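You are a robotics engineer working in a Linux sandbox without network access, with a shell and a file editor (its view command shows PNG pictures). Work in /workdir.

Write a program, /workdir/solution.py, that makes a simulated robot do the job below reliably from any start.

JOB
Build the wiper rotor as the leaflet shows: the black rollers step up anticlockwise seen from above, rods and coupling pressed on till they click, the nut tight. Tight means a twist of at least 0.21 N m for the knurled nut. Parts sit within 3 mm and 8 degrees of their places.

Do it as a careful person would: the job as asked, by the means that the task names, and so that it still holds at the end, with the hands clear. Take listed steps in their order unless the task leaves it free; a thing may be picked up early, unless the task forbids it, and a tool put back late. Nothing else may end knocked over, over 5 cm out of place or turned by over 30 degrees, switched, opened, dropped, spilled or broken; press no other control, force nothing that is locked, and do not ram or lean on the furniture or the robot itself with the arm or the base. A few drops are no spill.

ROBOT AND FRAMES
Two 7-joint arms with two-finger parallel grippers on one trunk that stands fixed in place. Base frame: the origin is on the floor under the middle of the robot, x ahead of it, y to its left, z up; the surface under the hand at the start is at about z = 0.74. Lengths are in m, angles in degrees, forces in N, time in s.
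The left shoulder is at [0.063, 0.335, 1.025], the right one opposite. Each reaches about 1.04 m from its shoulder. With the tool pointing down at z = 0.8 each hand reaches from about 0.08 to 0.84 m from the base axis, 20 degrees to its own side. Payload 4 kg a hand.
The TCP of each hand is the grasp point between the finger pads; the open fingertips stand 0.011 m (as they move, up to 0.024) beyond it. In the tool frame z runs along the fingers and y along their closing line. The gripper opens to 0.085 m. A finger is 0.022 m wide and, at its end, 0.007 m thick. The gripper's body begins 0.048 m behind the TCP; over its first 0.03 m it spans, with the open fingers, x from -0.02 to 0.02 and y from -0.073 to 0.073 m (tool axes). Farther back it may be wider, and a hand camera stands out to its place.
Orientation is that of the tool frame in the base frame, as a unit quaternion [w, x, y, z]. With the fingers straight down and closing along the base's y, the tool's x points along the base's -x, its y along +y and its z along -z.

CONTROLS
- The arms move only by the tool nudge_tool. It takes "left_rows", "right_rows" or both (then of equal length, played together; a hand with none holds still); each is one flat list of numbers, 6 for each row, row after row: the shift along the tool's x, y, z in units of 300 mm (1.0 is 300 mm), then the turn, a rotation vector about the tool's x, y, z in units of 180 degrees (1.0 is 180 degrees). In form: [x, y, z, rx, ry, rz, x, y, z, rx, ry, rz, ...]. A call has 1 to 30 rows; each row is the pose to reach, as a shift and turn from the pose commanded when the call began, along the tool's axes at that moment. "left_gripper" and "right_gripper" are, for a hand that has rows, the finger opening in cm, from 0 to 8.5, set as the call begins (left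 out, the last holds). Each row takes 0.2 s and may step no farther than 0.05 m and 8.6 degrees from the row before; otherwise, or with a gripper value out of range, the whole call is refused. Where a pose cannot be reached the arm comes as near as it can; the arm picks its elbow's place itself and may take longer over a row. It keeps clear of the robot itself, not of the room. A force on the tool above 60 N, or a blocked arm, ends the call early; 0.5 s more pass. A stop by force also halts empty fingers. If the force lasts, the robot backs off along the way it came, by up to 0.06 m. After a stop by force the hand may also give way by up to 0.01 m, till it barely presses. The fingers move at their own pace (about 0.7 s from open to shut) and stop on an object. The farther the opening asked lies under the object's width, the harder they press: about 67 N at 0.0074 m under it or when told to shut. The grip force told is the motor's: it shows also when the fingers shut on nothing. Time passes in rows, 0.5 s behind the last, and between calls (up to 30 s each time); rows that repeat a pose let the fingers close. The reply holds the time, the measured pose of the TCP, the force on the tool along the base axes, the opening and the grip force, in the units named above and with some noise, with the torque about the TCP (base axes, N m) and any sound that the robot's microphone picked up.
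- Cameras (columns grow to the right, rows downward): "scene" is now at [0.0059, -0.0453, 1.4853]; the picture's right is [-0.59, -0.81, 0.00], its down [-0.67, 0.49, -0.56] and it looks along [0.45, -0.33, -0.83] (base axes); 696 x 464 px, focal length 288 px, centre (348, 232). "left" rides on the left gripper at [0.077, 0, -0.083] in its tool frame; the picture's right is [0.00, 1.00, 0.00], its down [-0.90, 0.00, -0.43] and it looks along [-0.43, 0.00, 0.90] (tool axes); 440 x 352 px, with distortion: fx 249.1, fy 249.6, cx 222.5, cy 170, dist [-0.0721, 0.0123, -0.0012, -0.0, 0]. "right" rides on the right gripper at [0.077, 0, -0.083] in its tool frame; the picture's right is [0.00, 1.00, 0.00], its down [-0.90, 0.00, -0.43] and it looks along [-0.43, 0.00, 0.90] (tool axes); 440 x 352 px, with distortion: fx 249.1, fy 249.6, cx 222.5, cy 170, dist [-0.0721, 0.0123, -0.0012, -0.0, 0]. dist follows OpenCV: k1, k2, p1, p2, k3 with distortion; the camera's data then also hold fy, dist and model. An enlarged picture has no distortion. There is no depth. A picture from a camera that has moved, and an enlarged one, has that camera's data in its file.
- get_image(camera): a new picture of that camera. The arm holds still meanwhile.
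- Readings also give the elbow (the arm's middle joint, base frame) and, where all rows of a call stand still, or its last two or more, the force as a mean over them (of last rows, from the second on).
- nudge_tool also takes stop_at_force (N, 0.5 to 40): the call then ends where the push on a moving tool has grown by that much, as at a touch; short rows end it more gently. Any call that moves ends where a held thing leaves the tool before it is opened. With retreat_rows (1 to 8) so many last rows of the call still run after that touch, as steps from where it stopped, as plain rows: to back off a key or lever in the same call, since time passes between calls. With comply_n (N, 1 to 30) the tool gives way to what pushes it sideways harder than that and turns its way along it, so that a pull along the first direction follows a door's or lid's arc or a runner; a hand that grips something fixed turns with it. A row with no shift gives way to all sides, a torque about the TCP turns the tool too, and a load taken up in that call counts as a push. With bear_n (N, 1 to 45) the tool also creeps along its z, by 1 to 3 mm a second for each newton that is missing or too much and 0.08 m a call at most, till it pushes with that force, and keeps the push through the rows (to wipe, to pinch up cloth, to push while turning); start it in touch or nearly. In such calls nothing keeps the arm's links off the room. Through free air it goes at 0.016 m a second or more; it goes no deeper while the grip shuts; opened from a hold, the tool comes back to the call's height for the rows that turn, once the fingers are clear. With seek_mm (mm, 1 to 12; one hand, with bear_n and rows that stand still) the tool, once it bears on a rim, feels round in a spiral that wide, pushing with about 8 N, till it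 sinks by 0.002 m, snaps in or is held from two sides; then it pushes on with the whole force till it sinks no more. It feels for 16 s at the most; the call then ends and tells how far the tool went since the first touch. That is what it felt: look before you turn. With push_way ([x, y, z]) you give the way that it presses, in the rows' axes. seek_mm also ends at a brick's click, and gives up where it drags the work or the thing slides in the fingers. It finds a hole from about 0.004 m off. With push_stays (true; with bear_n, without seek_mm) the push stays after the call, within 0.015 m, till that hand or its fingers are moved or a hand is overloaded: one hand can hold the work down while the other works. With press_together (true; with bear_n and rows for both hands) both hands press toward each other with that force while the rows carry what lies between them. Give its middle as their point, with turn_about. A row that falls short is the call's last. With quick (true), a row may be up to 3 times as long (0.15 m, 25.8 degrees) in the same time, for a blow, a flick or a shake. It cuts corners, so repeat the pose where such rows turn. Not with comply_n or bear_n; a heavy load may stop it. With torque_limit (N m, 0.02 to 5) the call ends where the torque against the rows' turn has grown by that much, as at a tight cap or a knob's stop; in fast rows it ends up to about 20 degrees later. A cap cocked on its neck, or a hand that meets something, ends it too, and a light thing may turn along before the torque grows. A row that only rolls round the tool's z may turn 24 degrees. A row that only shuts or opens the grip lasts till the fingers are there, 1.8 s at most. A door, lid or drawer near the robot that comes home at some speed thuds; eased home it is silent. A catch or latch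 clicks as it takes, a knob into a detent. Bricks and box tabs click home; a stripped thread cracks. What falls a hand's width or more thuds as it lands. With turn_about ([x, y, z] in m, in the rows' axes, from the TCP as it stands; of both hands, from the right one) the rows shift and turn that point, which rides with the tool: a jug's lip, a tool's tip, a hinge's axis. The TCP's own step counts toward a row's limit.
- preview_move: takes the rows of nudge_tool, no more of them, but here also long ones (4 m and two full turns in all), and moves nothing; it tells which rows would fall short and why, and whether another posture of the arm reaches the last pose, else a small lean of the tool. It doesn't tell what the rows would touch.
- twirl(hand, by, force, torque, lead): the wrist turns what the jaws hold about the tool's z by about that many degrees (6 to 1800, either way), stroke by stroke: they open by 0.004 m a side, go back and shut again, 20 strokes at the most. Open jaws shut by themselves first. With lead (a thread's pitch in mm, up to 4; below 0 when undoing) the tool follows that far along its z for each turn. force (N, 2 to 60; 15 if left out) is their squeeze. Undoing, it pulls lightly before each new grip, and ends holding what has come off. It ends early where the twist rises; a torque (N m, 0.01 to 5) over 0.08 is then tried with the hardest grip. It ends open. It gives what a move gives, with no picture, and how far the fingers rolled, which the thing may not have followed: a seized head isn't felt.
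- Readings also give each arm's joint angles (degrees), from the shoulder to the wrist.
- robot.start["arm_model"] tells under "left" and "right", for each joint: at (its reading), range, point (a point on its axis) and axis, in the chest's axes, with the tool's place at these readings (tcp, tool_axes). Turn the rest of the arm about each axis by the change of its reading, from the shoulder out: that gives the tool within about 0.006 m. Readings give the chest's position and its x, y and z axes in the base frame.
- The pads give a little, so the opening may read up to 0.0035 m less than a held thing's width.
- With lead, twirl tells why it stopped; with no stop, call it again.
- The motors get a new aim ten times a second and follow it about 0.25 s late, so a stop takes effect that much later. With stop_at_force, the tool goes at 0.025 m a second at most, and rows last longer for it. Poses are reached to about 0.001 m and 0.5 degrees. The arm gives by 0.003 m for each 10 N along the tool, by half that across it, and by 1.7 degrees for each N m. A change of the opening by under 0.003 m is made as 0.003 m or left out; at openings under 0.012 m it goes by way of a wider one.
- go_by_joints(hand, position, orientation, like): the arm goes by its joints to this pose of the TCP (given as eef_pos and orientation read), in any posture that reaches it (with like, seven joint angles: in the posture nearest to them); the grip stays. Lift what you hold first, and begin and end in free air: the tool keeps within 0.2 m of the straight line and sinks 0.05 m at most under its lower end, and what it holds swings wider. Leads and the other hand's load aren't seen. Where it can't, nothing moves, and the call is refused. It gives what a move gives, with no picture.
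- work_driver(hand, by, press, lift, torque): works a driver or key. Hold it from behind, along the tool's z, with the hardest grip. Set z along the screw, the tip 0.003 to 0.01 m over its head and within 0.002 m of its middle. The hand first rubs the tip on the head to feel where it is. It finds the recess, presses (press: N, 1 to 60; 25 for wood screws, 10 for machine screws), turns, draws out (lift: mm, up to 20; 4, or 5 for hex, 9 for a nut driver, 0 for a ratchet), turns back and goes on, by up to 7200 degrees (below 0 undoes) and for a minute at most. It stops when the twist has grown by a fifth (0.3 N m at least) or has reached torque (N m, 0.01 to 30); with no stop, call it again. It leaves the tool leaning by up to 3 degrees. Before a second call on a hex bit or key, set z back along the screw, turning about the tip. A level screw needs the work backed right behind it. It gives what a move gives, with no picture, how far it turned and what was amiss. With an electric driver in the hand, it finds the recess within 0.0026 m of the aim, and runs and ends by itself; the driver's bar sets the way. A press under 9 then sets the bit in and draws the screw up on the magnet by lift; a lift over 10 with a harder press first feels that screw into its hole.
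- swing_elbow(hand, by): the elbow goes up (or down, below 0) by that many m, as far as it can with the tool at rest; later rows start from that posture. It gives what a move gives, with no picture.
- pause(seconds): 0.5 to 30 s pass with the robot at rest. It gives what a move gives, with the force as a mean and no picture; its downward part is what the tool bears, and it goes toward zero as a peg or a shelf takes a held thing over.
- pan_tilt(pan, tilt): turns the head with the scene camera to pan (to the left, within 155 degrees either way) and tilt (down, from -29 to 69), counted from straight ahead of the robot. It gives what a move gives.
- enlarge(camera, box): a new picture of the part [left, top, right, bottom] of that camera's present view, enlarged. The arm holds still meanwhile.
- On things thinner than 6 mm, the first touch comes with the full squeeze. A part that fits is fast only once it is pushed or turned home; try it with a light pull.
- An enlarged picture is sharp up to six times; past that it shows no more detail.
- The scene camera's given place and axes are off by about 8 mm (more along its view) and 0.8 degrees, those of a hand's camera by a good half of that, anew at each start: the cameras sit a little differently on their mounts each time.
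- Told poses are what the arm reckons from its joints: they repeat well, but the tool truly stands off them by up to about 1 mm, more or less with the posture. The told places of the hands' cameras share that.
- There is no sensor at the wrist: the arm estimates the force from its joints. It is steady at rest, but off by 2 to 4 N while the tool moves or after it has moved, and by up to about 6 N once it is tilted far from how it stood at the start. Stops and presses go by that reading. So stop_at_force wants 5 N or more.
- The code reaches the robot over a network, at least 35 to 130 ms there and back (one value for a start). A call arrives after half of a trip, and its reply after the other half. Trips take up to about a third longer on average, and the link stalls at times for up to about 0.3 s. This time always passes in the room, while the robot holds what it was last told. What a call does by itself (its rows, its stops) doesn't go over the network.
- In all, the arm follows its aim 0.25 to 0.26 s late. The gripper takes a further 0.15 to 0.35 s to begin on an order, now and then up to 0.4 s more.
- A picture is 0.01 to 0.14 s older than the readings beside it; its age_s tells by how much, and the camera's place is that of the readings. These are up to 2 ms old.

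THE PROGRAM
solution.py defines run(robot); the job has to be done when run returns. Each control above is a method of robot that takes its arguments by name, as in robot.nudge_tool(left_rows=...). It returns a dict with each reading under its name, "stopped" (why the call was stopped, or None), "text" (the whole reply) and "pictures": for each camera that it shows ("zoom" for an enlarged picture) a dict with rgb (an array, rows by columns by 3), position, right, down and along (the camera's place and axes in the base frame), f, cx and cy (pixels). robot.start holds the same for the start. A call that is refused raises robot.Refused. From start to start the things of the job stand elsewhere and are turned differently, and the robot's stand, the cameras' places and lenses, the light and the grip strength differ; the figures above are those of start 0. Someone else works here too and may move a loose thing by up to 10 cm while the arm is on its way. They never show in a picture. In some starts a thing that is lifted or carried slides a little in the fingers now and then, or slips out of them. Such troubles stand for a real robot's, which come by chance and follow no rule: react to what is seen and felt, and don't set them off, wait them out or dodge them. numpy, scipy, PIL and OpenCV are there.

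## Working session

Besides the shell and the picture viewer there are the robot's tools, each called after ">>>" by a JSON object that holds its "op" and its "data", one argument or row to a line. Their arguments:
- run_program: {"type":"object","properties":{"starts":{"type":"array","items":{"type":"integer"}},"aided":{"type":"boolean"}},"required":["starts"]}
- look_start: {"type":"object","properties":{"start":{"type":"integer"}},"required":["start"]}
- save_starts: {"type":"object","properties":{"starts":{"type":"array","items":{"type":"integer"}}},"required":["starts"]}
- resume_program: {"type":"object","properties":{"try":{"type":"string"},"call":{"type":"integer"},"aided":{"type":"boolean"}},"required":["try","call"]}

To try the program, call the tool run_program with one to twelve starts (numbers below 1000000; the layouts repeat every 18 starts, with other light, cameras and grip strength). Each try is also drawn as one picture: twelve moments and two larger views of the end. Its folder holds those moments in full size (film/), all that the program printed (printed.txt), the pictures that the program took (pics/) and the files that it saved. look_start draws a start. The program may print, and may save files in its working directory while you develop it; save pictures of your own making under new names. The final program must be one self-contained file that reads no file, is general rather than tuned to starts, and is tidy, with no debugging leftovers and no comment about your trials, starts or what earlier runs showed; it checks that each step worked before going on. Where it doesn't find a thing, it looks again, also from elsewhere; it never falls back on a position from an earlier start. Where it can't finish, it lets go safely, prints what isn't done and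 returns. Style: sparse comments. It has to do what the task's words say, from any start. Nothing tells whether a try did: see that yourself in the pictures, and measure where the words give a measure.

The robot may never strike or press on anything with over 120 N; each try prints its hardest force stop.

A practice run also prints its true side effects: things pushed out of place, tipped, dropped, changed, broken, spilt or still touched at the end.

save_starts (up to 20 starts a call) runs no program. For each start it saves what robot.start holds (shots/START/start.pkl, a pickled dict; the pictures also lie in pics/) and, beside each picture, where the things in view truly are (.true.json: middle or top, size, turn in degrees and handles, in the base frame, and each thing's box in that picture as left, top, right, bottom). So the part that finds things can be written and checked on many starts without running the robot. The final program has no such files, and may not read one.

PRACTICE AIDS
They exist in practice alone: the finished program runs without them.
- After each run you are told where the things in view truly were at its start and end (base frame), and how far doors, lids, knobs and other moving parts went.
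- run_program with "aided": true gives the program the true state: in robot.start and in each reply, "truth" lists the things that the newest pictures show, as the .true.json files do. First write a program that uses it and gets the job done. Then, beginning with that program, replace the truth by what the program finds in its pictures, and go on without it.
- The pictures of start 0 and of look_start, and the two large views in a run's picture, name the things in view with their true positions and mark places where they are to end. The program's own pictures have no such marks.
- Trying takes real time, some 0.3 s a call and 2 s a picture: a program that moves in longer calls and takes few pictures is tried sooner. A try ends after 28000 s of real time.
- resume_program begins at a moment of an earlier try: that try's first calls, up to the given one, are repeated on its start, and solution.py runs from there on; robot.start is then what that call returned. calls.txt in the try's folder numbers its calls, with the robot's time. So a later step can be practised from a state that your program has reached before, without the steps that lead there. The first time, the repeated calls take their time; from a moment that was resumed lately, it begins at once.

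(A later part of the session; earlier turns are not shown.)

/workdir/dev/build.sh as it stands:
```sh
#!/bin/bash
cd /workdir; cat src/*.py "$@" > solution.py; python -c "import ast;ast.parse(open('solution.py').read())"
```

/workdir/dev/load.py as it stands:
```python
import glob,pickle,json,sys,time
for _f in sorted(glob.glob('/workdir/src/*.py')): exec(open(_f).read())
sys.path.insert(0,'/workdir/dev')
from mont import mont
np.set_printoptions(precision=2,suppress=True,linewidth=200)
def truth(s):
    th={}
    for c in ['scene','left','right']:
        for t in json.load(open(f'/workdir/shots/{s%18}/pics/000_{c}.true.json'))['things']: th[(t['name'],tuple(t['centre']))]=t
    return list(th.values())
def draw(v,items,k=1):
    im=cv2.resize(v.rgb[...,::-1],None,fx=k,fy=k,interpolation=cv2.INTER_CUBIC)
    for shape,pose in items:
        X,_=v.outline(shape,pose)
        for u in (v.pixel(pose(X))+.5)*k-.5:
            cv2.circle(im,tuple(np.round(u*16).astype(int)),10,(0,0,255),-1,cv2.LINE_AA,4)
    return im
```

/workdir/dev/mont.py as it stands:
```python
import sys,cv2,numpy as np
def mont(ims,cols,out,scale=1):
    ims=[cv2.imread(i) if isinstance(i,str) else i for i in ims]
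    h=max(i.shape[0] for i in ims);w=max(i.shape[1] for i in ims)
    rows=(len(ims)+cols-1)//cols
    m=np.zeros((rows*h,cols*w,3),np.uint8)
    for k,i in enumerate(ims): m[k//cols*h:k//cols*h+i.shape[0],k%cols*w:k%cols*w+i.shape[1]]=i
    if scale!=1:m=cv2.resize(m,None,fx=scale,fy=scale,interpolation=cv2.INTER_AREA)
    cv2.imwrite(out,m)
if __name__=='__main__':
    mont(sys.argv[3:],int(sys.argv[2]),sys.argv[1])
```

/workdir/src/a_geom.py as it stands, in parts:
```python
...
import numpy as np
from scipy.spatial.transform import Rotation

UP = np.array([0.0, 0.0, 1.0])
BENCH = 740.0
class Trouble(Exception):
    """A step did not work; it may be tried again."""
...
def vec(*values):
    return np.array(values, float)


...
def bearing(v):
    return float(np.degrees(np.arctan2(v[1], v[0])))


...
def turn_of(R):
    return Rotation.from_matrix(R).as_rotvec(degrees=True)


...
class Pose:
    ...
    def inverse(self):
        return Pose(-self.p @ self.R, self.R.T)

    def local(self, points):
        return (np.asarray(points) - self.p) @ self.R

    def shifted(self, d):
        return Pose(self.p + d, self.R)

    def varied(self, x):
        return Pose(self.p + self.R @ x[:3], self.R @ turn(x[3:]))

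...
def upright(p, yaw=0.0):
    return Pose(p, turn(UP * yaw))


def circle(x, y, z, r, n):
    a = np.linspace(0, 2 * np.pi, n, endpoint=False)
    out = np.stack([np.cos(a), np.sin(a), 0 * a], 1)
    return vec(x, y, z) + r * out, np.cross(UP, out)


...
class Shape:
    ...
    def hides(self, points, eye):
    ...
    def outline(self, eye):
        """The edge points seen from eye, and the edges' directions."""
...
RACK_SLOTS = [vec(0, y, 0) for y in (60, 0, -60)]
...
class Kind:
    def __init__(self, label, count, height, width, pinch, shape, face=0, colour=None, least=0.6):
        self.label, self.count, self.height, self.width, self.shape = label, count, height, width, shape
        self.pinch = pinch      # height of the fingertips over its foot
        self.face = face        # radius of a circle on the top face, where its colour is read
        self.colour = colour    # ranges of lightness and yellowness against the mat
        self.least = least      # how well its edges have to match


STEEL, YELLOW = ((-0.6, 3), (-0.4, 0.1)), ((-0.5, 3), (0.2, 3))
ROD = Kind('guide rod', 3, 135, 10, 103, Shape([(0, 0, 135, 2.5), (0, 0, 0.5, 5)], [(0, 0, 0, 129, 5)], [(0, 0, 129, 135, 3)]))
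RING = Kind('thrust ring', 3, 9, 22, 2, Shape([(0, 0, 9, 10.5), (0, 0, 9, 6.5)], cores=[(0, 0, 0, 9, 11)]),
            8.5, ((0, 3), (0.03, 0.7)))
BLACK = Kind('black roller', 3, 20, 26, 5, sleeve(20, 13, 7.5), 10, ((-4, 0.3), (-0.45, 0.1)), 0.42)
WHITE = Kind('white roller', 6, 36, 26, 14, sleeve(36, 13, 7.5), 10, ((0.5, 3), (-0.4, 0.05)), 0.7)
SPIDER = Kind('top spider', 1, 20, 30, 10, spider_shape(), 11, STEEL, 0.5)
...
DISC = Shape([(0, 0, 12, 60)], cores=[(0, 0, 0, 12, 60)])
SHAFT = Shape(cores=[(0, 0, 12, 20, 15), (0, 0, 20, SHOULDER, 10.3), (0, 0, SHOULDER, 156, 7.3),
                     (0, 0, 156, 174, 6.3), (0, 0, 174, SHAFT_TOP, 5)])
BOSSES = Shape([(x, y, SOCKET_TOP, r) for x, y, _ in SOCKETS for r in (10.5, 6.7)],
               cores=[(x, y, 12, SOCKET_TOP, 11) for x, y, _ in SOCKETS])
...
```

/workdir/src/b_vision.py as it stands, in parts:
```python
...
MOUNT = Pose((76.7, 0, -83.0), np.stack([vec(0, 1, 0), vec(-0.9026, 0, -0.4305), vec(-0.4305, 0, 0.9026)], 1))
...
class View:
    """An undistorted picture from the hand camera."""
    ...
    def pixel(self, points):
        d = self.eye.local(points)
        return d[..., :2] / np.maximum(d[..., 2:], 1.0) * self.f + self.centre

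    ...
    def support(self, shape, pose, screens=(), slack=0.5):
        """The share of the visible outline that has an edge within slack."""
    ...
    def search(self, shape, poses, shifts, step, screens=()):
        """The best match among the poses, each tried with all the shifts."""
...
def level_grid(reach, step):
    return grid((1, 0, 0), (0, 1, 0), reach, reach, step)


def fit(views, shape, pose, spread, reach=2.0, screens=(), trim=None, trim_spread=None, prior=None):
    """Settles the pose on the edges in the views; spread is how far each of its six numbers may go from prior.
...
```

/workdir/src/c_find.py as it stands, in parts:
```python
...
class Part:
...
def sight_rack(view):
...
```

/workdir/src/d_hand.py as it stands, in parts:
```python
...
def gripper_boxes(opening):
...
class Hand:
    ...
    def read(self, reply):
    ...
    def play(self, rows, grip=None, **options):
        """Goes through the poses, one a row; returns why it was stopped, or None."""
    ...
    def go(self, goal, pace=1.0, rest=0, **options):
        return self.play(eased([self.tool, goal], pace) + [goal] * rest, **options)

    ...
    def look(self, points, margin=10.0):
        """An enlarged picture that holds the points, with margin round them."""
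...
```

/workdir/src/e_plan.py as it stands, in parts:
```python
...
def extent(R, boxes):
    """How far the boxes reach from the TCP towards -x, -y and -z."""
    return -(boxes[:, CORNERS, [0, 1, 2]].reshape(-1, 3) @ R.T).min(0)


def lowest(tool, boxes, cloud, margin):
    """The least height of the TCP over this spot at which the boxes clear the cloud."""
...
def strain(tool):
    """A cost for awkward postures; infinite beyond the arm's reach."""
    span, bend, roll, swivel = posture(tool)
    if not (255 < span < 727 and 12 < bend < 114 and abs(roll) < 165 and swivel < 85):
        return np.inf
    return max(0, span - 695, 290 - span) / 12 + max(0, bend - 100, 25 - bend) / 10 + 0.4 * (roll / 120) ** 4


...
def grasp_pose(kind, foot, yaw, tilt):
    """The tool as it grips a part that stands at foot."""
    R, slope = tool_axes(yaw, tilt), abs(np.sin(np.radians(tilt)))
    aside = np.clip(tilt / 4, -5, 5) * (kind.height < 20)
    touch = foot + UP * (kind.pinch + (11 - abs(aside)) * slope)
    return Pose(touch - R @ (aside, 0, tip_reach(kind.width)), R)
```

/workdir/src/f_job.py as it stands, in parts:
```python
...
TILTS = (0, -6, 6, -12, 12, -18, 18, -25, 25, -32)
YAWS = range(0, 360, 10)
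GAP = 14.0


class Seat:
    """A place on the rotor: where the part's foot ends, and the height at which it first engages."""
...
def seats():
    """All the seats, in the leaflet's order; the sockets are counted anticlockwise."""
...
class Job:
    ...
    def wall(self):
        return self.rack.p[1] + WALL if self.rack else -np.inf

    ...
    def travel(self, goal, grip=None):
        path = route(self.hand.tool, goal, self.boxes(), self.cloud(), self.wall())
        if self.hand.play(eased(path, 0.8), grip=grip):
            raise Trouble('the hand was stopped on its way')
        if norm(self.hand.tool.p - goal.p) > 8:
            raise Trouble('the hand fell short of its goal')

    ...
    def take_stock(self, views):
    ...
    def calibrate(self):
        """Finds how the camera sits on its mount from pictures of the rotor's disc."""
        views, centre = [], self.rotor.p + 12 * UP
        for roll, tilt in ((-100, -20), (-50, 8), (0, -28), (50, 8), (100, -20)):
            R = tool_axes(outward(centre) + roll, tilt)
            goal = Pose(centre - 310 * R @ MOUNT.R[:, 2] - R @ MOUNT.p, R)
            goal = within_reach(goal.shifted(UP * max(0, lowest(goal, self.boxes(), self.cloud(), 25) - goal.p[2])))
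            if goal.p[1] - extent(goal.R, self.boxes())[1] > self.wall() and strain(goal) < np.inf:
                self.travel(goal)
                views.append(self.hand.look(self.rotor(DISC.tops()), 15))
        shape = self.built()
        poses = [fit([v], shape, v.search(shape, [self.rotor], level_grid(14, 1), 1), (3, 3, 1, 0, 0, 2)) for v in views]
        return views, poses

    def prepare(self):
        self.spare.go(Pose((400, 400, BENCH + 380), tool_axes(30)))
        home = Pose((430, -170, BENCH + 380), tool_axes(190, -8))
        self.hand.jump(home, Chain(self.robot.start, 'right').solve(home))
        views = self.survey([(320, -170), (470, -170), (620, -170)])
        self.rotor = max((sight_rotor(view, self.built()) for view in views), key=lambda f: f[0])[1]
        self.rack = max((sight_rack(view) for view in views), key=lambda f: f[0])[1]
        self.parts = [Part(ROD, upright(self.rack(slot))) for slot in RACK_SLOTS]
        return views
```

>>> {"op": "run_program", "data": {
  "starts": [0,1,4,15]
}}

```text
start 0: the program ran to its end; ended at 33 s after 17 calls; force stops 0; side effects: none; picture: runs/006_start0/film.png
truly, at the start (base frame, m): rotor shaft middle [0.406, -0.404, 0.836], turned -105.0 degrees; thrust ring middle [0.559, -0.084, 0.744], turned -110.0 degrees; short roller middle [0.312, -0.084, 0.75], turned -69.0 degrees; long roller middle [0.327, -0.025, 0.758], turned -45.0 degrees; long roller middle [0.488, 0.114, 0.758], turned 20.0 degrees; thrust ring middle [0.317, 0.078, 0.744], turned -102.0 degrees; long roller middle [0.384, -0.099, 0.758], turned -113.0 degrees; short roller middle [0.502, -0.061, 0.75], turned -170.0 degrees; long roller middle [0.539, -0.007, 0.758], turned -177.0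 degrees; thrust ring middle [0.318, 0.026, 0.744], turned 33.0 degrees; long roller middle [0.441, 0.015, 0.758], turned -103.0 degrees; long roller middle [0.432, -0.072, 0.758], turned 176.0 degrees; short roller middle [0.569, -0.167, 0.75], turned -55.0 degrees; top spider middle [0.453, -0.207, 0.75], turned -14.0 degrees; distributor dish middle [0.226, -0.484, 0.747], turned -95.0 degrees; guide rod middle [0.625, -0.235, 0.807], turned -90.0 degrees
truly, at the end (base frame, m): rotor shaft middle [0.406, -0.404, 0.836], turned -105.0 degrees; thrust ring middle [0.559, -0.084, 0.744], turned -110.0 degrees; short roller middle [0.312, -0.084, 0.75], turned -69.0 degrees; long roller middle [0.327, -0.025, 0.758], turned -45.0 degrees; long roller middle [0.488, 0.114, 0.758], turned 20.0 degrees; thrust ring middle [0.317, 0.078, 0.744], turned -102.0 degrees; long roller middle [0.384, -0.099, 0.758], turned -113.0 degrees; short roller middle [0.502, -0.061, 0.75], turned -170.0 degrees; long roller middle [0.539, -0.007, 0.758], turned -177.0 degrees; thrust ring middle [0.318, 0.026, 0.744], turned 33.0 degrees; long roller middle [0.441, 0.015, 0.758], turned -103.0 degrees; long roller middle [0.432, -0.072, 0.758], turned 176.0 degrees; short roller middle [0.569, -0.167, 0.75], turned -55.0 degrees; top spider middle [0.453, -0.207, 0.75], turned -14.0 degrees; distributor dish middle [0.226, -0.484, 0.747], turned -95.0 degrees; guide rod middle [0.625, -0.235, 0.807], turned -90.0 degrees
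[array([ 408.41, -403.19,  735.8 ]), array([ 406.84, -403.57,  735.73]), array([ 404.94, -405.73,  737.58])] 32.8

start 1: the program ran to its end; ended at 37 s after 21 calls; force stops 0; side effects: none; picture: runs/006_start1/film.png
truly, at the start (base frame, m): rotor shaft middle [0.733, -0.136, 0.836], turned -170.0 degrees; thrust ring middle [0.374, 0.112, 0.744], turned 93.0 degrees; short roller middle [0.473, -0.126, 0.75], turned -119.0 degrees; long roller middle [0.523, -0.034, 0.758], turned 122.0 degrees; long roller middle [0.524, 0.023, 0.758], turned 89.0 degrees; thrust ring middle [0.555, -0.175, 0.744], turned 100.0 degrees; long roller middle [0.613, -0.064, 0.758], turned 15.0 degrees; short roller middle [0.613, -0.147, 0.75], turned 84.0 degrees; long roller middle [0.465, -0.075, 0.758], turned 61.0 degrees; thrust ring middle [0.355, -0.019, 0.744], turned 115.0 degrees; long roller middle [0.406, -0.13, 0.758], turned -52.0 degrees; long roller middle [0.525, -0.112, 0.758], turned -5.0 degrees; short roller middle [0.655, 0.074, 0.75], turned 24.0 degrees; top spider middle [0.48, -0.328, 0.75], turned -98.0 degrees; distributor dish middle [0.43, -0.474, 0.747], turned 82.0 degrees; guide rod middle [0.775, -0.235, 0.807], turned -90.0 degrees
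truly, at the end (base frame, m): rotor shaft middle [0.733, -0.136, 0.836], turned -170.0 degrees; thrust ring middle [0.374, 0.112, 0.744], turned 93.0 degrees; short roller middle [0.473, -0.126, 0.75], turned -119.0 degrees; long roller middle [0.523, -0.034, 0.758], turned 122.0 degrees; long roller middle [0.524, 0.023, 0.758], turned 89.0 degrees; thrust ring middle [0.555, -0.175, 0.744], turned 100.0 degrees; long roller middle [0.613, -0.064, 0.758], turned 15.0 degrees; short roller middle [0.613, -0.147, 0.75], turned 84.0 degrees; long roller middle [0.465, -0.075, 0.758], turned 61.0 degrees; thrust ring middle [0.355, -0.019, 0.744], turned 115.0 degrees; long roller middle [0.406, -0.13, 0.758], turned -52.0 degrees; long roller middle [0.525, -0.112, 0.758], turned -5.0 degrees; short roller middle [0.655, 0.074, 0.75], turned 24.0 degrees; top spider middle [0.48, -0.328, 0.75], turned -98.0 degrees; distributor dish middle [0.43, -0.474, 0.747], turned 82.0 degrees; guide rod middle [0.775, -0.235, 0.807], turned -90.0 degrees
[array([ 729.81, -138.68,  744.67]), array([ 734.2 , -141.24,  744.26]), array([ 735.57, -138.51,  745.89]), array([ 736.06, -132.66,  745.32]), array([ 733.56, -132.07,  742.01])] 37.1

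start 4: the program ran to its end; ended at 36 s after 21 calls; force stops 0; side effects: none; picture: runs/006_start4/film.png
truly, at the start (base frame, m): rotor shaft middle [0.557, -0.215, 0.836], turned 82.0 degrees; thrust ring middle [0.71, -0.047, 0.744], turned -133.0 degrees; short roller middle [0.652, -0.089, 0.75], turned 135.0 degrees; long roller middle [0.432, 0.013, 0.758], turned -45.0 degrees; long roller middle [0.557, 0.045, 0.758], turned -7.0 degrees; thrust ring middle [0.424, -0.087, 0.744], turned -139.0 degrees; long roller middle [0.721, 0.006, 0.758], turned 150.0 degrees; short roller middle [0.579, -0.016, 0.75], turned 19.0 degrees; long roller middle [0.519, -0.008, 0.758], turned 6.0 degrees; thrust ring middle [0.657, 0.045, 0.744], turned 89.0 degrees; long roller middle [0.638, -0.023, 0.758], turned -134.0 degrees; long roller middle [0.341, 0.002, 0.758], turned 12.0 degrees; short roller middle [0.608, 0.069, 0.75], turned 7.0 degrees; top spider middle [0.38, -0.266, 0.75], turned 178.0 degrees; distributor dish middle [0.407, -0.371, 0.747], turned -64.0 degrees; guide rod middle [0.725, -0.235, 0.807], turned -90.0 degrees
truly, at the end (base frame, m): rotor shaft middle [0.557, -0.215, 0.836], turned 82.0 degrees; thrust ring middle [0.71, -0.047, 0.744], turned -133.0 degrees; short roller middle [0.652, -0.089, 0.75], turned 135.0 degrees; long roller middle [0.432, 0.013, 0.758], turned -45.0 degrees; long roller middle [0.557, 0.045, 0.758], turned -7.0 degrees; thrust ring middle [0.424, -0.087, 0.744], turned -139.0 degrees; long roller middle [0.721, 0.006, 0.758], turned 150.0 degrees; short roller middle [0.579, -0.016, 0.75], turned 19.0 degrees; long roller middle [0.519, -0.008, 0.758], turned 6.0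 degrees; thrust ring middle [0.657, 0.045, 0.744], turned 89.0 degrees; long roller middle [0.638, -0.023, 0.758], turned -134.0 degrees; long roller middle [0.341, 0.002, 0.758], turned 12.0 degrees; short roller middle [0.608, 0.069, 0.75], turned 7.0 degrees; top spider middle [0.38, -0.266, 0.75], turned 178.0 degrees; distributor dish middle [0.407, -0.371, 0.747], turned -64.0 degrees; guide rod middle [0.725, -0.235, 0.807], turned -90.0 degrees
[array([ 557.34, -215.97,  737.15]), array([ 557.17, -214.68,  736.96]), array([ 559.19, -214.75,  737.18]), array([ 558.26, -215.15,  737.09]), array([ 557.66, -213.07,  737.05])] 35.9

start 15: the program ran to its end; ended at 32 s after 17 calls; force stops 0; side effects: none; picture: runs/006_start15/film.png
truly, at the start (base frame, m): rotor shaft middle [0.338, -0.35, 0.836], turned -37.0 degrees; thrust ring middle [0.354, 0.018, 0.744], turned 77.0 degrees; short roller middle [0.433, 0.031, 0.75], turned 134.0 degrees; long roller middle [0.536, 0.103, 0.758], turned 9.0 degrees; long roller middle [0.57, -0.068, 0.758], turned 78.0 degrees; thrust ring middle [0.486, 0.011, 0.744], turned -112.0 degrees; long roller middle [0.685, -0.041, 0.758], turned -61.0 degrees; short roller middle [0.308, -0.036, 0.75], turned 175.0 degrees; long roller middle [0.272, 0.065, 0.758], turned 90.0 degrees; thrust ring middle [0.613, -0.12, 0.744], turned -68.0 degrees; long roller middle [0.669, -0.09, 0.758], turned -102.0 degrees; long roller middle [0.6, -0.257, 0.758], turned -62.0 degrees; short roller middle [0.538, -0.26, 0.75], turned -135.0 degrees; top spider middle [0.422, -0.141, 0.75], turned -165.0 degrees; distributor dish middle [0.603, -0.346, 0.747], turned -84.0 degrees; guide rod middle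 [0.675, -0.235, 0.807], turned -90.0 degrees
truly, at the end (base frame, m): rotor shaft middle [0.338, -0.35, 0.836], turned -37.0 degrees; thrust ring middle [0.354, 0.018, 0.744], turned 77.0 degrees; short roller middle [0.433, 0.031, 0.75], turned 134.0 degrees; long roller middle [0.536, 0.103, 0.758], turned 9.0 degrees; long roller middle [0.57, -0.068, 0.758], turned 78.0 degrees; thrust ring middle [0.486, 0.011, 0.744], turned -112.0 degrees; long roller middle [0.685, -0.041, 0.758], turned -61.0 degrees; short roller middle [0.308, -0.036, 0.75], turned 175.0 degrees; long roller middle [0.272, 0.065, 0.758], turned 90.0 degrees; thrust ring middle [0.613, -0.12, 0.744], turned -68.0 degrees; long roller middle [0.669, -0.09, 0.758], turned -102.0 degrees; long roller middle [0.6, -0.257, 0.758], turned -62.0 degrees; short roller middle [0.538, -0.26, 0.75], turned -135.0 degrees; top spider middle [0.422, -0.141, 0.75], turned -165.0 degrees; distributor dish middle [0.603, -0.346, 0.747], turned -84.0 degrees; guide rod middle [0.675, -0.235, 0.807], turned -90.0 degrees
[array([ 341.55, -354.41,  740.71]), array([ 342.85, -345.19,  741.07]), array([ 337.79, -343.51,  739.2 ])] 32.1
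```

```bash
cd /workdir; cat > dev/t7.py <<'EOF'
exec(open('/workdir/dev/load.py').read())
from scipy.optimize import least_squares
ims=[]
for s in [0,1,4,15]:
    sv,cal,poses=pickle.load(open(f'runs/006_start{s}/cal.pkl','rb'))
    V=[View(p,np.zeros(6)) for p in cal]
    for v in V: v.boxes=np.delete(gripper_boxes(85),range(1,7),0)
    shape=DISC+BOSSES+SHAFT
    P=[fit([v],shape,Pose(*p),(5,5,5,1,1,2)) for v,p in zip(V,poses)]
    seen=[v.eye.local(p.p) for v,p in zip(V,P)]
    sp=vec(3,3,4,.5,.5,.5)
    def res(x): return np.concatenate([(v.told.varied(x[:6])(c)-x[6:])/.5 for v,c in zip(V,seen)]+[x[:6]/sp,[(x[8]-BENCH)/1]])
    x=least_squares(res,np.r_[np.zeros(6),P[0].p]).x
    t0=time.time()
    pose,trim=fit(V,shape,upright(x[6:],P[0].yaw),(5,5,1,0,0,3),trim=x[:6],trim_spread=sp,prior=upright((x[6],x[7],BENCH),P[0].yaw))
    print(s,x,'\n  ',trim,pose.p,pose.yaw,[round(v.support(shape,pose),2) for v in V],time.time()-t0)
    print('   ',[fit([v],shape,pose,(3,3,3,0,0,2)).p-pose.p for v in V])
    ims+=[draw(v,[(shape,pose)]) for v in V]
mont(ims,4,'pics/a.png')
EOF
python dev/t7.py
```

```text
0 [   0.3    -0.64   -4.43    0.07    0.03   -0.01  407.56 -404.23  739.76] 
   [-0.01 -0.23 -4.88  0.13  0.09  0.11] [ 407.47 -404.27  740.11] 45.51749197423359 [0.99, 0.98, 0.91] 0.045362234115600586
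    [array([-0.02,  0.  , -0.28]), array([ 0.01,  0.03, -0.14]), array([0.21, 0.13, 0.45])]
1 [  -3.42    1.74    6.54   -0.02    0.1    -0.18  733.21 -135.83  739.84] 
   [-3.79  2.02  7.29  0.05  0.17 -0.53] [ 733.37 -136.14  739.14] 100.30082555691703 [0.96, 0.86, 0.98, 0.94, 0.99] 0.07311701774597168
    [array([ 0.09,  0.08, -0.32]), array([-0.12,  0.  , -0.17]), array([ 0.02, -0.04,  0.01]), array([0.02, 0.1 , 0.22]), array([-0.03,  0.03,  0.03])]
4 [  -0.33    0.76   -3.13   -0.13   -0.04   -0.01  557.69 -214.49  739.96] 
   [-1.26  0.88 -3.18 -0.12  0.13 -0.09] [ 557.69 -214.55  740.09] 112.28610231036504 [0.94, 0.87, 0.97, 0.95, 0.96] 0.07224321365356445
    [array([ 0.11, -0.17,  0.02]), array([ 0.01,  0.14, -0.03]), array([-0.22, -0.04, -0.18]), array([ 0.25, -0.1 ,  0.09]), array([-0.05,  0.12, -0.14])]
15 [   2.27    2.33    1.19   -0.33    0.37    0.04  338.35 -349.29  740.22] 
   [ 2.48  2.38  0.37 -0.36  0.33  0.02] [ 338.31 -349.24  741.04] 113.25752542532197 [0.96, 0.98, 0.97] 0.04410409927368164
    [array([-0.  ,  0.01, -0.25]), array([0.01, 0.  , 0.04]), array([0.05, 0.06, 0.16])]
```

View /workdir/pics/a.png

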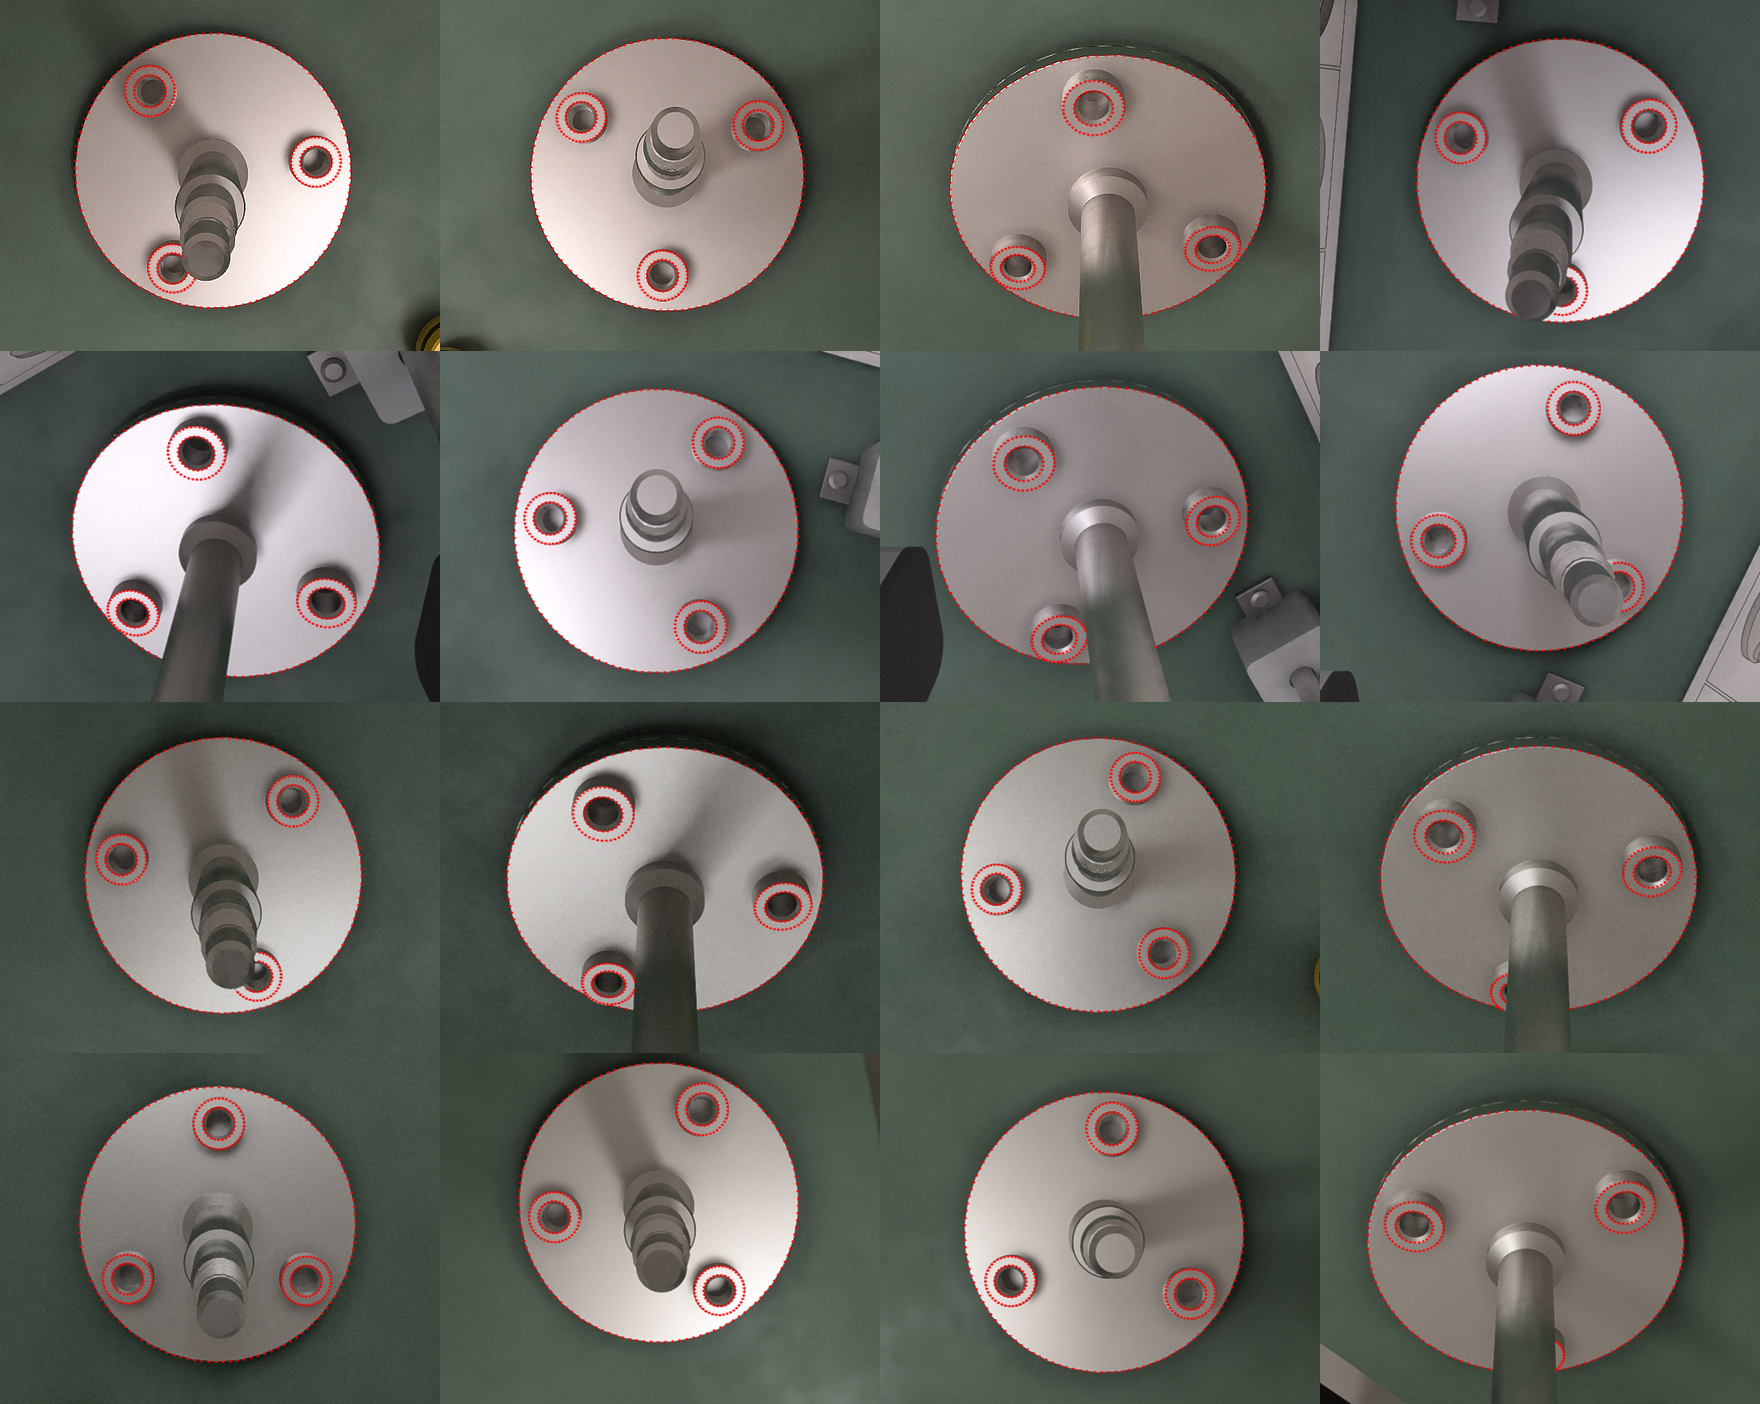

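```bash
cd /workdir; python - <<'EOF'
s=open('src/f_job.py').read()
a=s.index("        shape = self.built()\n        poses = [fit"); b=s.index("    def prepare(self)")
s=s[:a]+'''        shape = self.built()
        poses = [fit([v], shape, v.search(shape, [self.rotor], level_grid(16, 1), 1), (6, 6, 6, 1, 1, 2)) for v in views]

        def misfit(x):
            gaps = [view.told.varied(x[:6])(view.eye.local(pose.p)) - x[6:] for view, pose in zip(views, poses)]
            return np.r_[2 * np.ravel(gaps), x[:6] / TRIM_SPREAD, x[8] - BENCH]

        x = least_squares(misfit, np.r_[np.zeros(6), self.rotor.p]).x
        self.rotor, self.hand.trim = fit(views, shape, upright(x[6:], poses[0].yaw), (5, 5, 1, 0, 0, 3),
                                         trim=x[:6], trim_spread=TRIM_SPREAD)

'''+s[b:]
s=s.replace("GAP = 14.0\n","GAP = 14.0\nHOVER = 22.0\nTRIM_SPREAD = vec(3, 3, 5, 0.5, 0.5, 0.5)\n")
a=s.index("        self.rack = max((sight_rack")
s=s[:a]+'''        self.rack = max((sight_rack(view) for view in views), key=lambda f: f[0])[1]
        self.calibrate()
        for view in views:
            view.eye = view.told.varied(self.hand.trim)
        self.rack = max((sight_rack(view) for view in views), key=lambda f: f[0])[1]
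        self.parts = [Part(ROD, upright(self.rack(slot))) for slot in RACK_SLOTS]
        self.take_stock(views)

    # -- choosing grips

    def crowding(self, tool, boxes, cloud, rise):
        """The cost of a tool pose that is reached from rise above, and how far short of it the hand has to stop."""
        cost = strain(tool) + strain(tool.shifted(rise * UP))
        if cost == np.inf or tool.p[1] - extent(tool.R, boxes)[1] < self.wall():
            return np.inf, 0.0
        short, roomy = (max(0.0, lowest(tool, boxes, cloud, margin) - tool.p[2]) for margin in (3, 9))
        return cost + short / 25 + min(roomy - short, 25) / 10, short

    def placing(self, kind, grip, seat, cloud):
        """For a part held at grip: the cost of the best way onto its seat, its yaw there and how far it slides."""
        boxes, built = gripper_boxes(kind.width + 10), self.built()
        rise = seat.entry + HOVER - seat.foot[2]
        watched = seat.foot + UP * vec(rise - HOVER + 2, rise + kind.height / 2, rise + kind.height)[:, None]
        options = [(np.inf, 0.0, 0.0)]
        for yaw in range(0, 360, 120 if kind is SPIDER else 10):
            tool = self.rotor * upright(seat.foot, yaw) * grip.inverse()
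            cost, short = self.crowding(tool, boxes, cloud, rise)
            if cost < np.inf and short <= kind.slide:
                eye = self.rotor.local(tool(MOUNT.p)) + rise * UP
                cost += 3 * sum(built.hides(watched + side, eye).mean() for side in 8 * np.eye(3)[[0, 0, 1, 1]] * [[1], [-1], [1], [-1]])
                if kind is ROD:
                    cost += 0.6 * (1 - np.cos(np.radians(bearing(eye - seat.foot) - bearing(seat.foot))))
                options.append((cost, yaw, short))
        return min(options)

    def choose_grasp(self, part, seat):
        """The yaw and tilt that suit both the part's place and its seat."""
        kind, cloud = part.kind, self.cloud(without=part)
        boxes = np.concatenate([gripper_boxes(kind.width + GAP), gripper_boxes(kind.width)[7:9]])
        best = (np.inf, 0, 0)
        for tilt in TILTS:
            onward = None
            for yaw in YAWS if abs(tilt) / 12 < best[0] else ():
                tool = grasp_pose(kind, part.pose.p, yaw, tilt)
                cost, short = self.crowding(tool, boxes, cloud, 55)
                cost += abs(tilt) / 12 + 0.1 * (tilt > 0)
                if short > 0 or cost >= best[0]:
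                    continue
                if self.built().hides(self.rotor.local(part.pose.p + kind.height * UP)[None], self.rotor.local(tool(MOUNT.p) + 45 * UP))[0]:
                    cost += 3
                if onward is None or kind is SPIDER:
                    onward = self.placing(kind, tool.inverse() * part.pose, seat, cloud)[0]
                best = min(best, (cost + onward, yaw, tilt))
        if best[0] == np.inf:
            raise Trouble(f'there is no room to grip the {kind.label}')
        return best[1:]

    # -- picking and placing

    def pick(self, part, seat):
        hand, kind = self.hand, part.kind
        yaw, tilt = self.choose_grasp(part, seat)
        self.travel(grasp_pose(kind, part.pose.p, yaw, tilt).shifted(UP * (kind.height - kind.pinch + 25)), grip=kind.width + GAP)
        shape, screens = kind.shape, self.screens()
        tops = part.pose(shape.tops())
        view = hand.look(tops if kind is not ROD else np.vstack([tops, tops - 60 * UP]), 16)
        pose = upright(part.pose.p, part.pose.yaw if kind is SPIDER else yaw)
        pose = view.search(shape, [pose], level_grid(10, 0.7), 0.7, screens)
        part.pose = fit([view], shape, pose, (2, 2, 0.7, 0, 0, 4), screens=screens)
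        if view.support(shape, part.pose, screens) < 0.4:
            raise Trouble(f'the {kind.label} is not where it was')
        tool = grasp_pose(kind, part.pose.p, yaw, tilt)
        hand.go(tool.shifted(UP * (kind.height - kind.pinch + 5)))
        hand.go(tool, stop_at_force=10)
        hand.grip(kind.width - 9)
        self.parts.remove(part)
        grip = hand.tool.inverse() * part.pose
        self.held = Part(kind, grip.shifted((0, -grip.p[1], 0)))
        hand.go(hand.tool.shifted(UP * (45 if kind is ROD else 25)), 0.5)

    def see_rotor(self):
        built = self.built()
        view = self.hand.look(self.rotor(built.tops()), 8)
        screens = self.screens()[1:]
        pose = view.search(built, [self.rotor], level_grid(6, 0.7), 0.7, screens)
        self.rotor = fit([view], built, pose, (2, 2, 0.7, 0, 0, 2), screens=screens)
        return view

    def see_held(self):
        kind, tool = self.held.kind, self.hand.tool
        tops = kind.shape.tops()
        view = self.hand.look((tool * self.held.pose)(np.vstack([tops, tops * (1, 1, 0)])), 8)
        spread = (2, 2, 2, 3, 3, 4) if kind is SPIDER else (2, 0.5, 2, 0.5, 3, 0)
        pose = fit([view], kind.shape, view.tool * self.held.pose, spread)
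        self.held.pose = view.tool.inverse() * pose
        return view

    def seated_tool(self, seat, yaw, rise=0.0):
        return self.rotor * upright(seat.foot + rise * UP, yaw) * self.held.pose.inverse()

    def line_up(self, seat):
        """Brings the held part to just above where it engages; returns its yaw on the rotor and how far it will slide."""
        cost, yaw, short = self.placing(seat.kind, self.held.pose, seat, self.cloud())
        rise = seat.entry - seat.foot[2]
        self.travel(self.seated_tool(seat, yaw, rise + HOVER))
        self.see_rotor()
        self.see_held()
        goal = self.seated_tool(seat, yaw, rise + 4)
        self.hand.go(goal, 0.5, rest=1)
        return yaw, short

    def let_go(self, seat):
        hand = self.hand
        hand.grip(seat.kind.width + 10)
        self.held = None
        self.fitted.append(seat)
        top = lowest(hand.tool, np.array([((-15, -35, 0), (15, 35, 24))]), self.cloud(), 8)
        hand.go(hand.tool.shifted(UP * max(top - hand.tool.p[2], 25)), 0.6)
'''
open('src/f_job.py','w').write(s)
s=open('src/a_geom.py').read()
s=s.replace("from scipy.spatial","from scipy.optimize import least_squares\nfrom scipy.spatial")
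s=s.replace("colour=None, least=0.6):","colour=None, least=0.6, slide=0):").replace("        self.least = least      # how well its edges have to match\n","        self.least = least      # how well its edges have to match\n        self.slide = slide      # how far it may slide down its rod once let go\n")
s=s.replace("((0, 3), (0.03, 0.7)))","((0, 3), (0.03, 0.7)), slide=65)").replace("0.1)), 0.42)","0.1)), 0.42, slide=55)").replace("0.05)), 0.7)","0.05)), 0.7, slide=45)")
open('src/a_geom.py','w').write(s)
EOF
cat > dev/debug.py <<'EOF'

import pickle,time,sys,traceback
np.set_printoptions(precision=1,suppress=True,linewidth=200)
LOGF=open('log.txt','w'); NPIC=[0]; VIEWS=[]
def log(*a): print(*a,file=LOGF,flush=True)
def vdict(v): return dict(rgb=v.rgb,position=v.told.p/1000,right=v.told.R[:,0],down=v.told.R[:,1],along=v.told.R[:,2],f=v.f,cx=v.centre[0]+.5,cy=v.centre[1]+.5)
def overlay(v,items,name,text=''):
    im=np.ascontiguousarray(v.rgb[...,::-1])
    for shape,pose,scr in items:
        X,_=v.outline(shape,pose,scr)
        for u in v.pixel(pose(X)): cv2.circle(im,tuple(np.round(u*16).astype(int)),8,(0,0,255),-1,cv2.LINE_AA,4)
    cv2.putText(im,f'{NPIC[0]} {name} {text}',(4,14),0,.45,(0,255,255),1,cv2.LINE_AA)
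    cv2.imwrite(f'o{NPIC[0]:03d}.jpg',im,[1,92]);NPIC[0]+=1
_fit=fit
def fit(views,shape,pose,spread,**k):
    out=_fit(views,shape,pose,spread,**k)
    who=sys._getframe(1).f_code.co_name
    if who not in('best_yaw','sight_rack','<listcomp>','calibrate') and 'trim' not in k:
        v=views[0];sup=v.support(shape,out,k.get('screens',()));d=(k.get('prior') or pose).inverse()*out
        log(f'  [{NPIC[0]}] fit {who}',out.p,'d',d.p,turn_of(d.R),'sup %.2f'%sup)
        overlay(v,[(shape,out,k.get('screens',()))],who,'%.2f'%sup)
    return out
_read=Hand.read; NCALL=[0]
def _r(self,reply):
    s=_read(self,reply)
    snd=[l for l in reply['text'].split('\n') if 'sound' in l.lower() or 'heard' in l.lower()]
    log(f"{sys._getframe(1).f_code.co_name}<{sys._getframe(2).f_code.co_name}<{sys._getframe(3).f_code.co_name} t={reply['clock']:.1f}",self.tool.p,'F',self.force,'w %.1f g %.0f'%(self.opening,reply[self.side+'_grasp_force']),s or '',*snd)
    return s
Hand.read=_r
_snap=Hand.snap
def _s(self,box):
    v=_snap(self,box);VIEWS.append((NPIC[0],vdict(v),self.trim,self.opening));return v
Hand.snap=_s
def dump(): pickle.dump(VIEWS,open('views.pkl','wb'))
EOF
cat > dev/e5.py <<'EOF'
def run(robot):
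  try:
    J=Job(robot);J.prepare();H=J.hand
    log('trim',H.trim,[(p.kind.label,p.pose.p) for p in J.parts])
    for i,seat in enumerate(seats()[:4]):
        log('==',seat.name)
        part=min([p for p in J.parts if p.kind is seat.kind],key=lambda p:p.pose.p[0])
        J.pick(part,seat)
        yaw,short=J.line_up(seat);log('yaw',yaw,'short',short)
        if seat.kind is ROD:
            H.go(J.seated_tool(seat,yaw,-6),stop_at_force=7);log('foot',(H.tool*J.held.pose).p-J.rotor(seat.foot*(1,1,0)));log(H.reply['text'])
            for k in range(12):
                H.play([H.tool.shifted(-2*UP)]*3);log('foot',(H.tool*J.held.pose).p-J.rotor(seat.foot*(1,1,0)))
                if i==0: log(H.reply['text'][:80],{k:v for k,v in H.reply.items() if 'left' not in k and 'right' not in k and k not in('text','pictures')})
                if H.force[2]>45 or H.reply['stopped']: break
            H.go(H.tool.shifted(UP*H.force[2]*0.3))
        else:
            H.go(J.seated_tool(seat,yaw,short),stop_at_force=7)
        J.let_go(seat)
        J.see_rotor()
  except Exception: log(traceback.format_exc())
  dump()
EOF
dev/build.sh dev/debug.py dev/e5.py
```

```text
(no output)
```

>>> {"op": "run_program", "data": {
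  "starts": [4]
}}

```text
start 4: the program ran to its end; ended at 56 s after 28 calls; force stops 0; side effects: none; picture: runs/007_start4/film.png
truly, at the start (base frame, m): rotor shaft middle [0.557, -0.215, 0.836], turned 82.0 degrees; thrust ring middle [0.71, -0.047, 0.744], turned -133.0 degrees; short roller middle [0.652, -0.089, 0.75], turned 135.0 degrees; long roller middle [0.432, 0.013, 0.758], turned -45.0 degrees; long roller middle [0.557, 0.045, 0.758], turned -7.0 degrees; thrust ring middle [0.424, -0.087, 0.744], turned -139.0 degrees; long roller middle [0.721, 0.006, 0.758], turned 150.0 degrees; short roller middle [0.579, -0.016, 0.75], turned 19.0 degrees; long roller middle [0.519, -0.008, 0.758], turned 6.0 degrees; thrust ring middle [0.657, 0.045, 0.744], turned 89.0 degrees; long roller middle [0.638, -0.023, 0.758], turned -134.0 degrees; long roller middle [0.341, 0.002, 0.758], turned 12.0 degrees; short roller middle [0.608, 0.069, 0.75], turned 7.0 degrees; top spider middle [0.38, -0.266, 0.75], turned 178.0 degrees; distributor dish middle [0.407, -0.371, 0.747], turned -64.0 degrees; guide rod middle [0.725, -0.235, 0.807], turned -90.0 degrees
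truly, at the end (base frame, m): rotor shaft middle [0.557, -0.215, 0.836], turned 82.0 degrees; thrust ring middle [0.71, -0.047, 0.744], turned -133.0 degrees; short roller middle [0.652, -0.089, 0.75], turned 135.0 degrees; long roller middle [0.432, 0.013, 0.758], turned -45.0 degrees; long roller middle [0.557, 0.045, 0.758], turned -7.0 degrees; thrust ring middle [0.424, -0.087, 0.744], turned -139.0 degrees; long roller middle [0.721, 0.006, 0.758], turned 150.0 degrees; short roller middle [0.579, -0.016, 0.75], turned 19.0 degrees; long roller middle [0.519, -0.008, 0.758], turned 6.0 degrees; thrust ring middle [0.657, 0.045, 0.744], turned 89.0 degrees; long roller middle [0.638, -0.023, 0.758], turned -134.0 degrees; long roller middle [0.341, 0.002, 0.758], turned 12.0 degrees; short roller middle [0.608, 0.069, 0.75], turned 7.0 degrees; top spider middle [0.38, -0.266, 0.75], turned 178.0 degrees; distributor dish middle [0.407, -0.371, 0.747], turned -64.0 degrees; guide rod middle [0.725, -0.235, 0.807], turned -90.0 degrees
```

```bash
cd /workdir; d=$(ls -d runs/*_start4 | tail -1); cut -c1-420 $d/log.txt | head -150; python dev/mont.py pics/a.png 4 $d/o*.jpg
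```

```text
__init__<__init__<run t=0.0 [ 503.4 -400.3 1094.6] F [0. 0. 0.] w 85.1 g 0 
__init__<__init__<run t=0.0 [ 455.1   65.9 1079.2] F [0. 0. 0.] w 85.1 g 0 
play<go<prepare t=2.8 [ 400.2  400.  1120.6] F [-0.2  1.9  0.3] w 85.1 g 0 
jump<prepare<run t=10.3 [ 429.6 -170.2 1119.6] F [-0.2 -1.4 -0.5] w 85.1 g 0 
play<travel<survey t=11.9 [ 319.7 -169.5 1119.5] F [-0.3  0.   0.1] w 85.1 g 0 
play<travel<survey t=13.9 [ 471.6 -170.4 1120.7] F [ 0.4 -0.2 -0.3] w 85.1 g 0 
play<travel<survey t=16.0 [ 619.7 -170.5 1120.1] F [-0.2 -0.4  0. ] w 85.1 g 0 
play<travel<calibrate t=22.4 [ 556.5 -199.7  956.4] F [-0.4 -0.6  0.5] w 85.1 g 0 
play<travel<calibrate t=25.7 [ 625.  -266.8  939.3] F [ 0.1 -0.7  0. ] w 85.1 g 0 
play<travel<calibrate t=29.2 [ 516.6 -224.6  952.2] F [-0.1 -1.  -0.4] w 85.1 g 0 
play<travel<calibrate t=32.7 [ 596.2 -140.6  939.3] F [ 0.   0.  -0.6] w 85.1 g 0 
play<travel<calibrate t=36.0 [ 562.9 -227.8  956.4] F [ 0.2 -0.1 -1.2] w 85.1 g 0 
trim [-0.8  1.4 -2.8 -0.   0.1  0. ] [('guide rod', array([ 726., -234.,  740.])), ('guide rod', array([ 726., -294.,  740.])), ('guide rod', array([ 726., -354.,  740.])), ('thrust ring', array([424.9, -86. , 740. ])), ('thrust ring', array([657.5,  45.6, 740. ])), ('thrust ring', array([711.5, -46.4, 740. ])), ('black roller', array([610.1,  70.4, 740. ])), ('black roller', array([653.1, -88.6, 740. ])), ('black ro
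== guide rod A
play<travel<pick t=47.1 [ 726.4 -354.6  924.1] F [-0.8  0.3 -0.4] w 24.4 g 0 
  [0] fit pick [ 725.8 -354.3  740.2] d [0.2 0.3 0.2] [-0.  0. -0.] sup 0.94
play<go<pick t=48.5 [ 725.3 -354.3  903.6] F [ 0.3 -0.1  0.1] w 24.4 g 0 
play<go<pick t=50.5 [ 725.7 -354.2  867.7] F [ 0.5 -0.3  0.6] w 24.4 g 0 
play<grip<pick t=52.1 [ 725.6 -354.2  867.5] F [ 0.4 -0.3  0.2] w 9.9 g 39 
play<go<pick t=53.3 [ 725.7 -354.7  911.8] F [ 0.1 -0.7 -1.2] w 9.9 g 39 
play<travel<line_up t=56.1 [ 611.8 -243.1 1041.7] F [ 0.   0.2 -0.8] w 0.0 g 30 stopped in row 11 (right hand): the held thing left the tool; the commanded pose is now the measured one heard: thud
Traceback (most recent call last):
  File "solution.py", line 1045, in run
    yaw,short=J.line_up(seat);log('yaw',yaw,'short',short)
              ~~~~~~~~~^^^^^^
  File "solution.py", line 989, in line_up
    self.travel(self.seated_tool(seat, yaw, rise + HOVER))
    ~~~~~~~~~~~^^^^^^^^^^^^^^^^^^^^^^^^^^^^^^^^^^^^^^^^^^^
  File "solution.py", line 829, in travel
    raise Trouble('the hand was stopped on its way')
<run_path>.Trouble: the hand was stopped on its way
```

View /workdir/runs/007_start4/film.png

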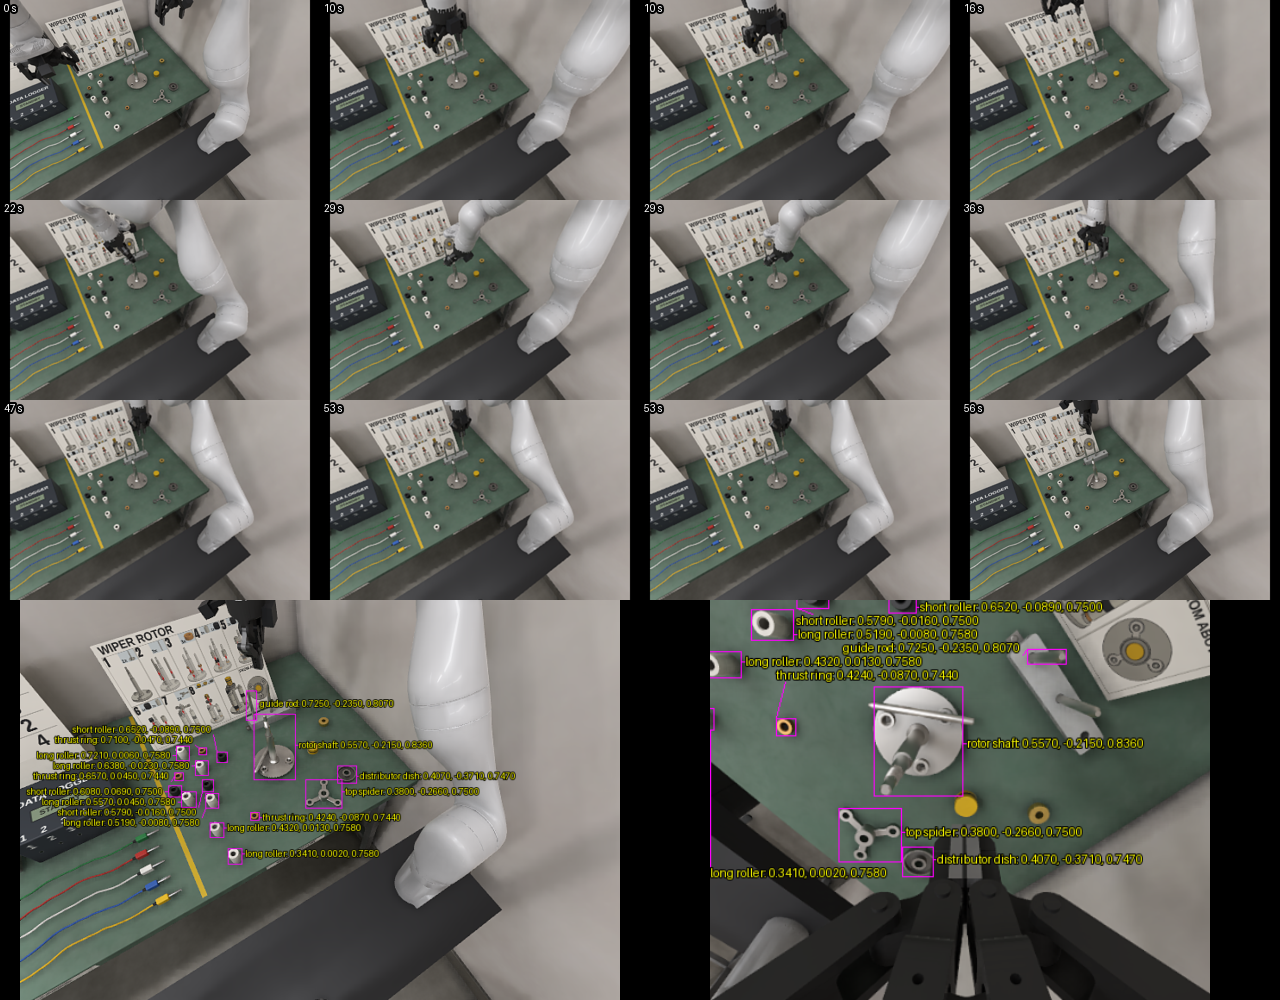

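```bash
cd /workdir; d=runs/007_start4; tail -8 $d/calls.txt | cut -c1-250; cat $d/printed.txt; ls $d $d/film; wc -l src/*
```

```text
21 36.1 s enlarge
22 47.1 s nudge_tool
23 47.2 s enlarge
24 48.5 s nudge_tool
25 50.5 s nudge_tool
26 52.1 s nudge_tool
27 53.3 s nudge_tool
28 56.1 s nudge_tool
runs/007_start4:
calls.txt
film
film.png
log.txt
o000.jpg
pics
printed.txt
solution.py
views.pkl

runs/007_start4/film:
00_0s.png
01_10s.png
02_10s.png
03_16s.png
04_22s.png
05_29s.png
06_29s.png
07_36s.png
08_47s.png
09_53s.png
10_53s.png
11_56s.png
  218 src/a_geom.py
  210 src/b_vision.py
   85 src/c_find.py
  152 src/d_hand.py
   88 src/e_plan.py
  249 src/f_job.py
 1002 total
```

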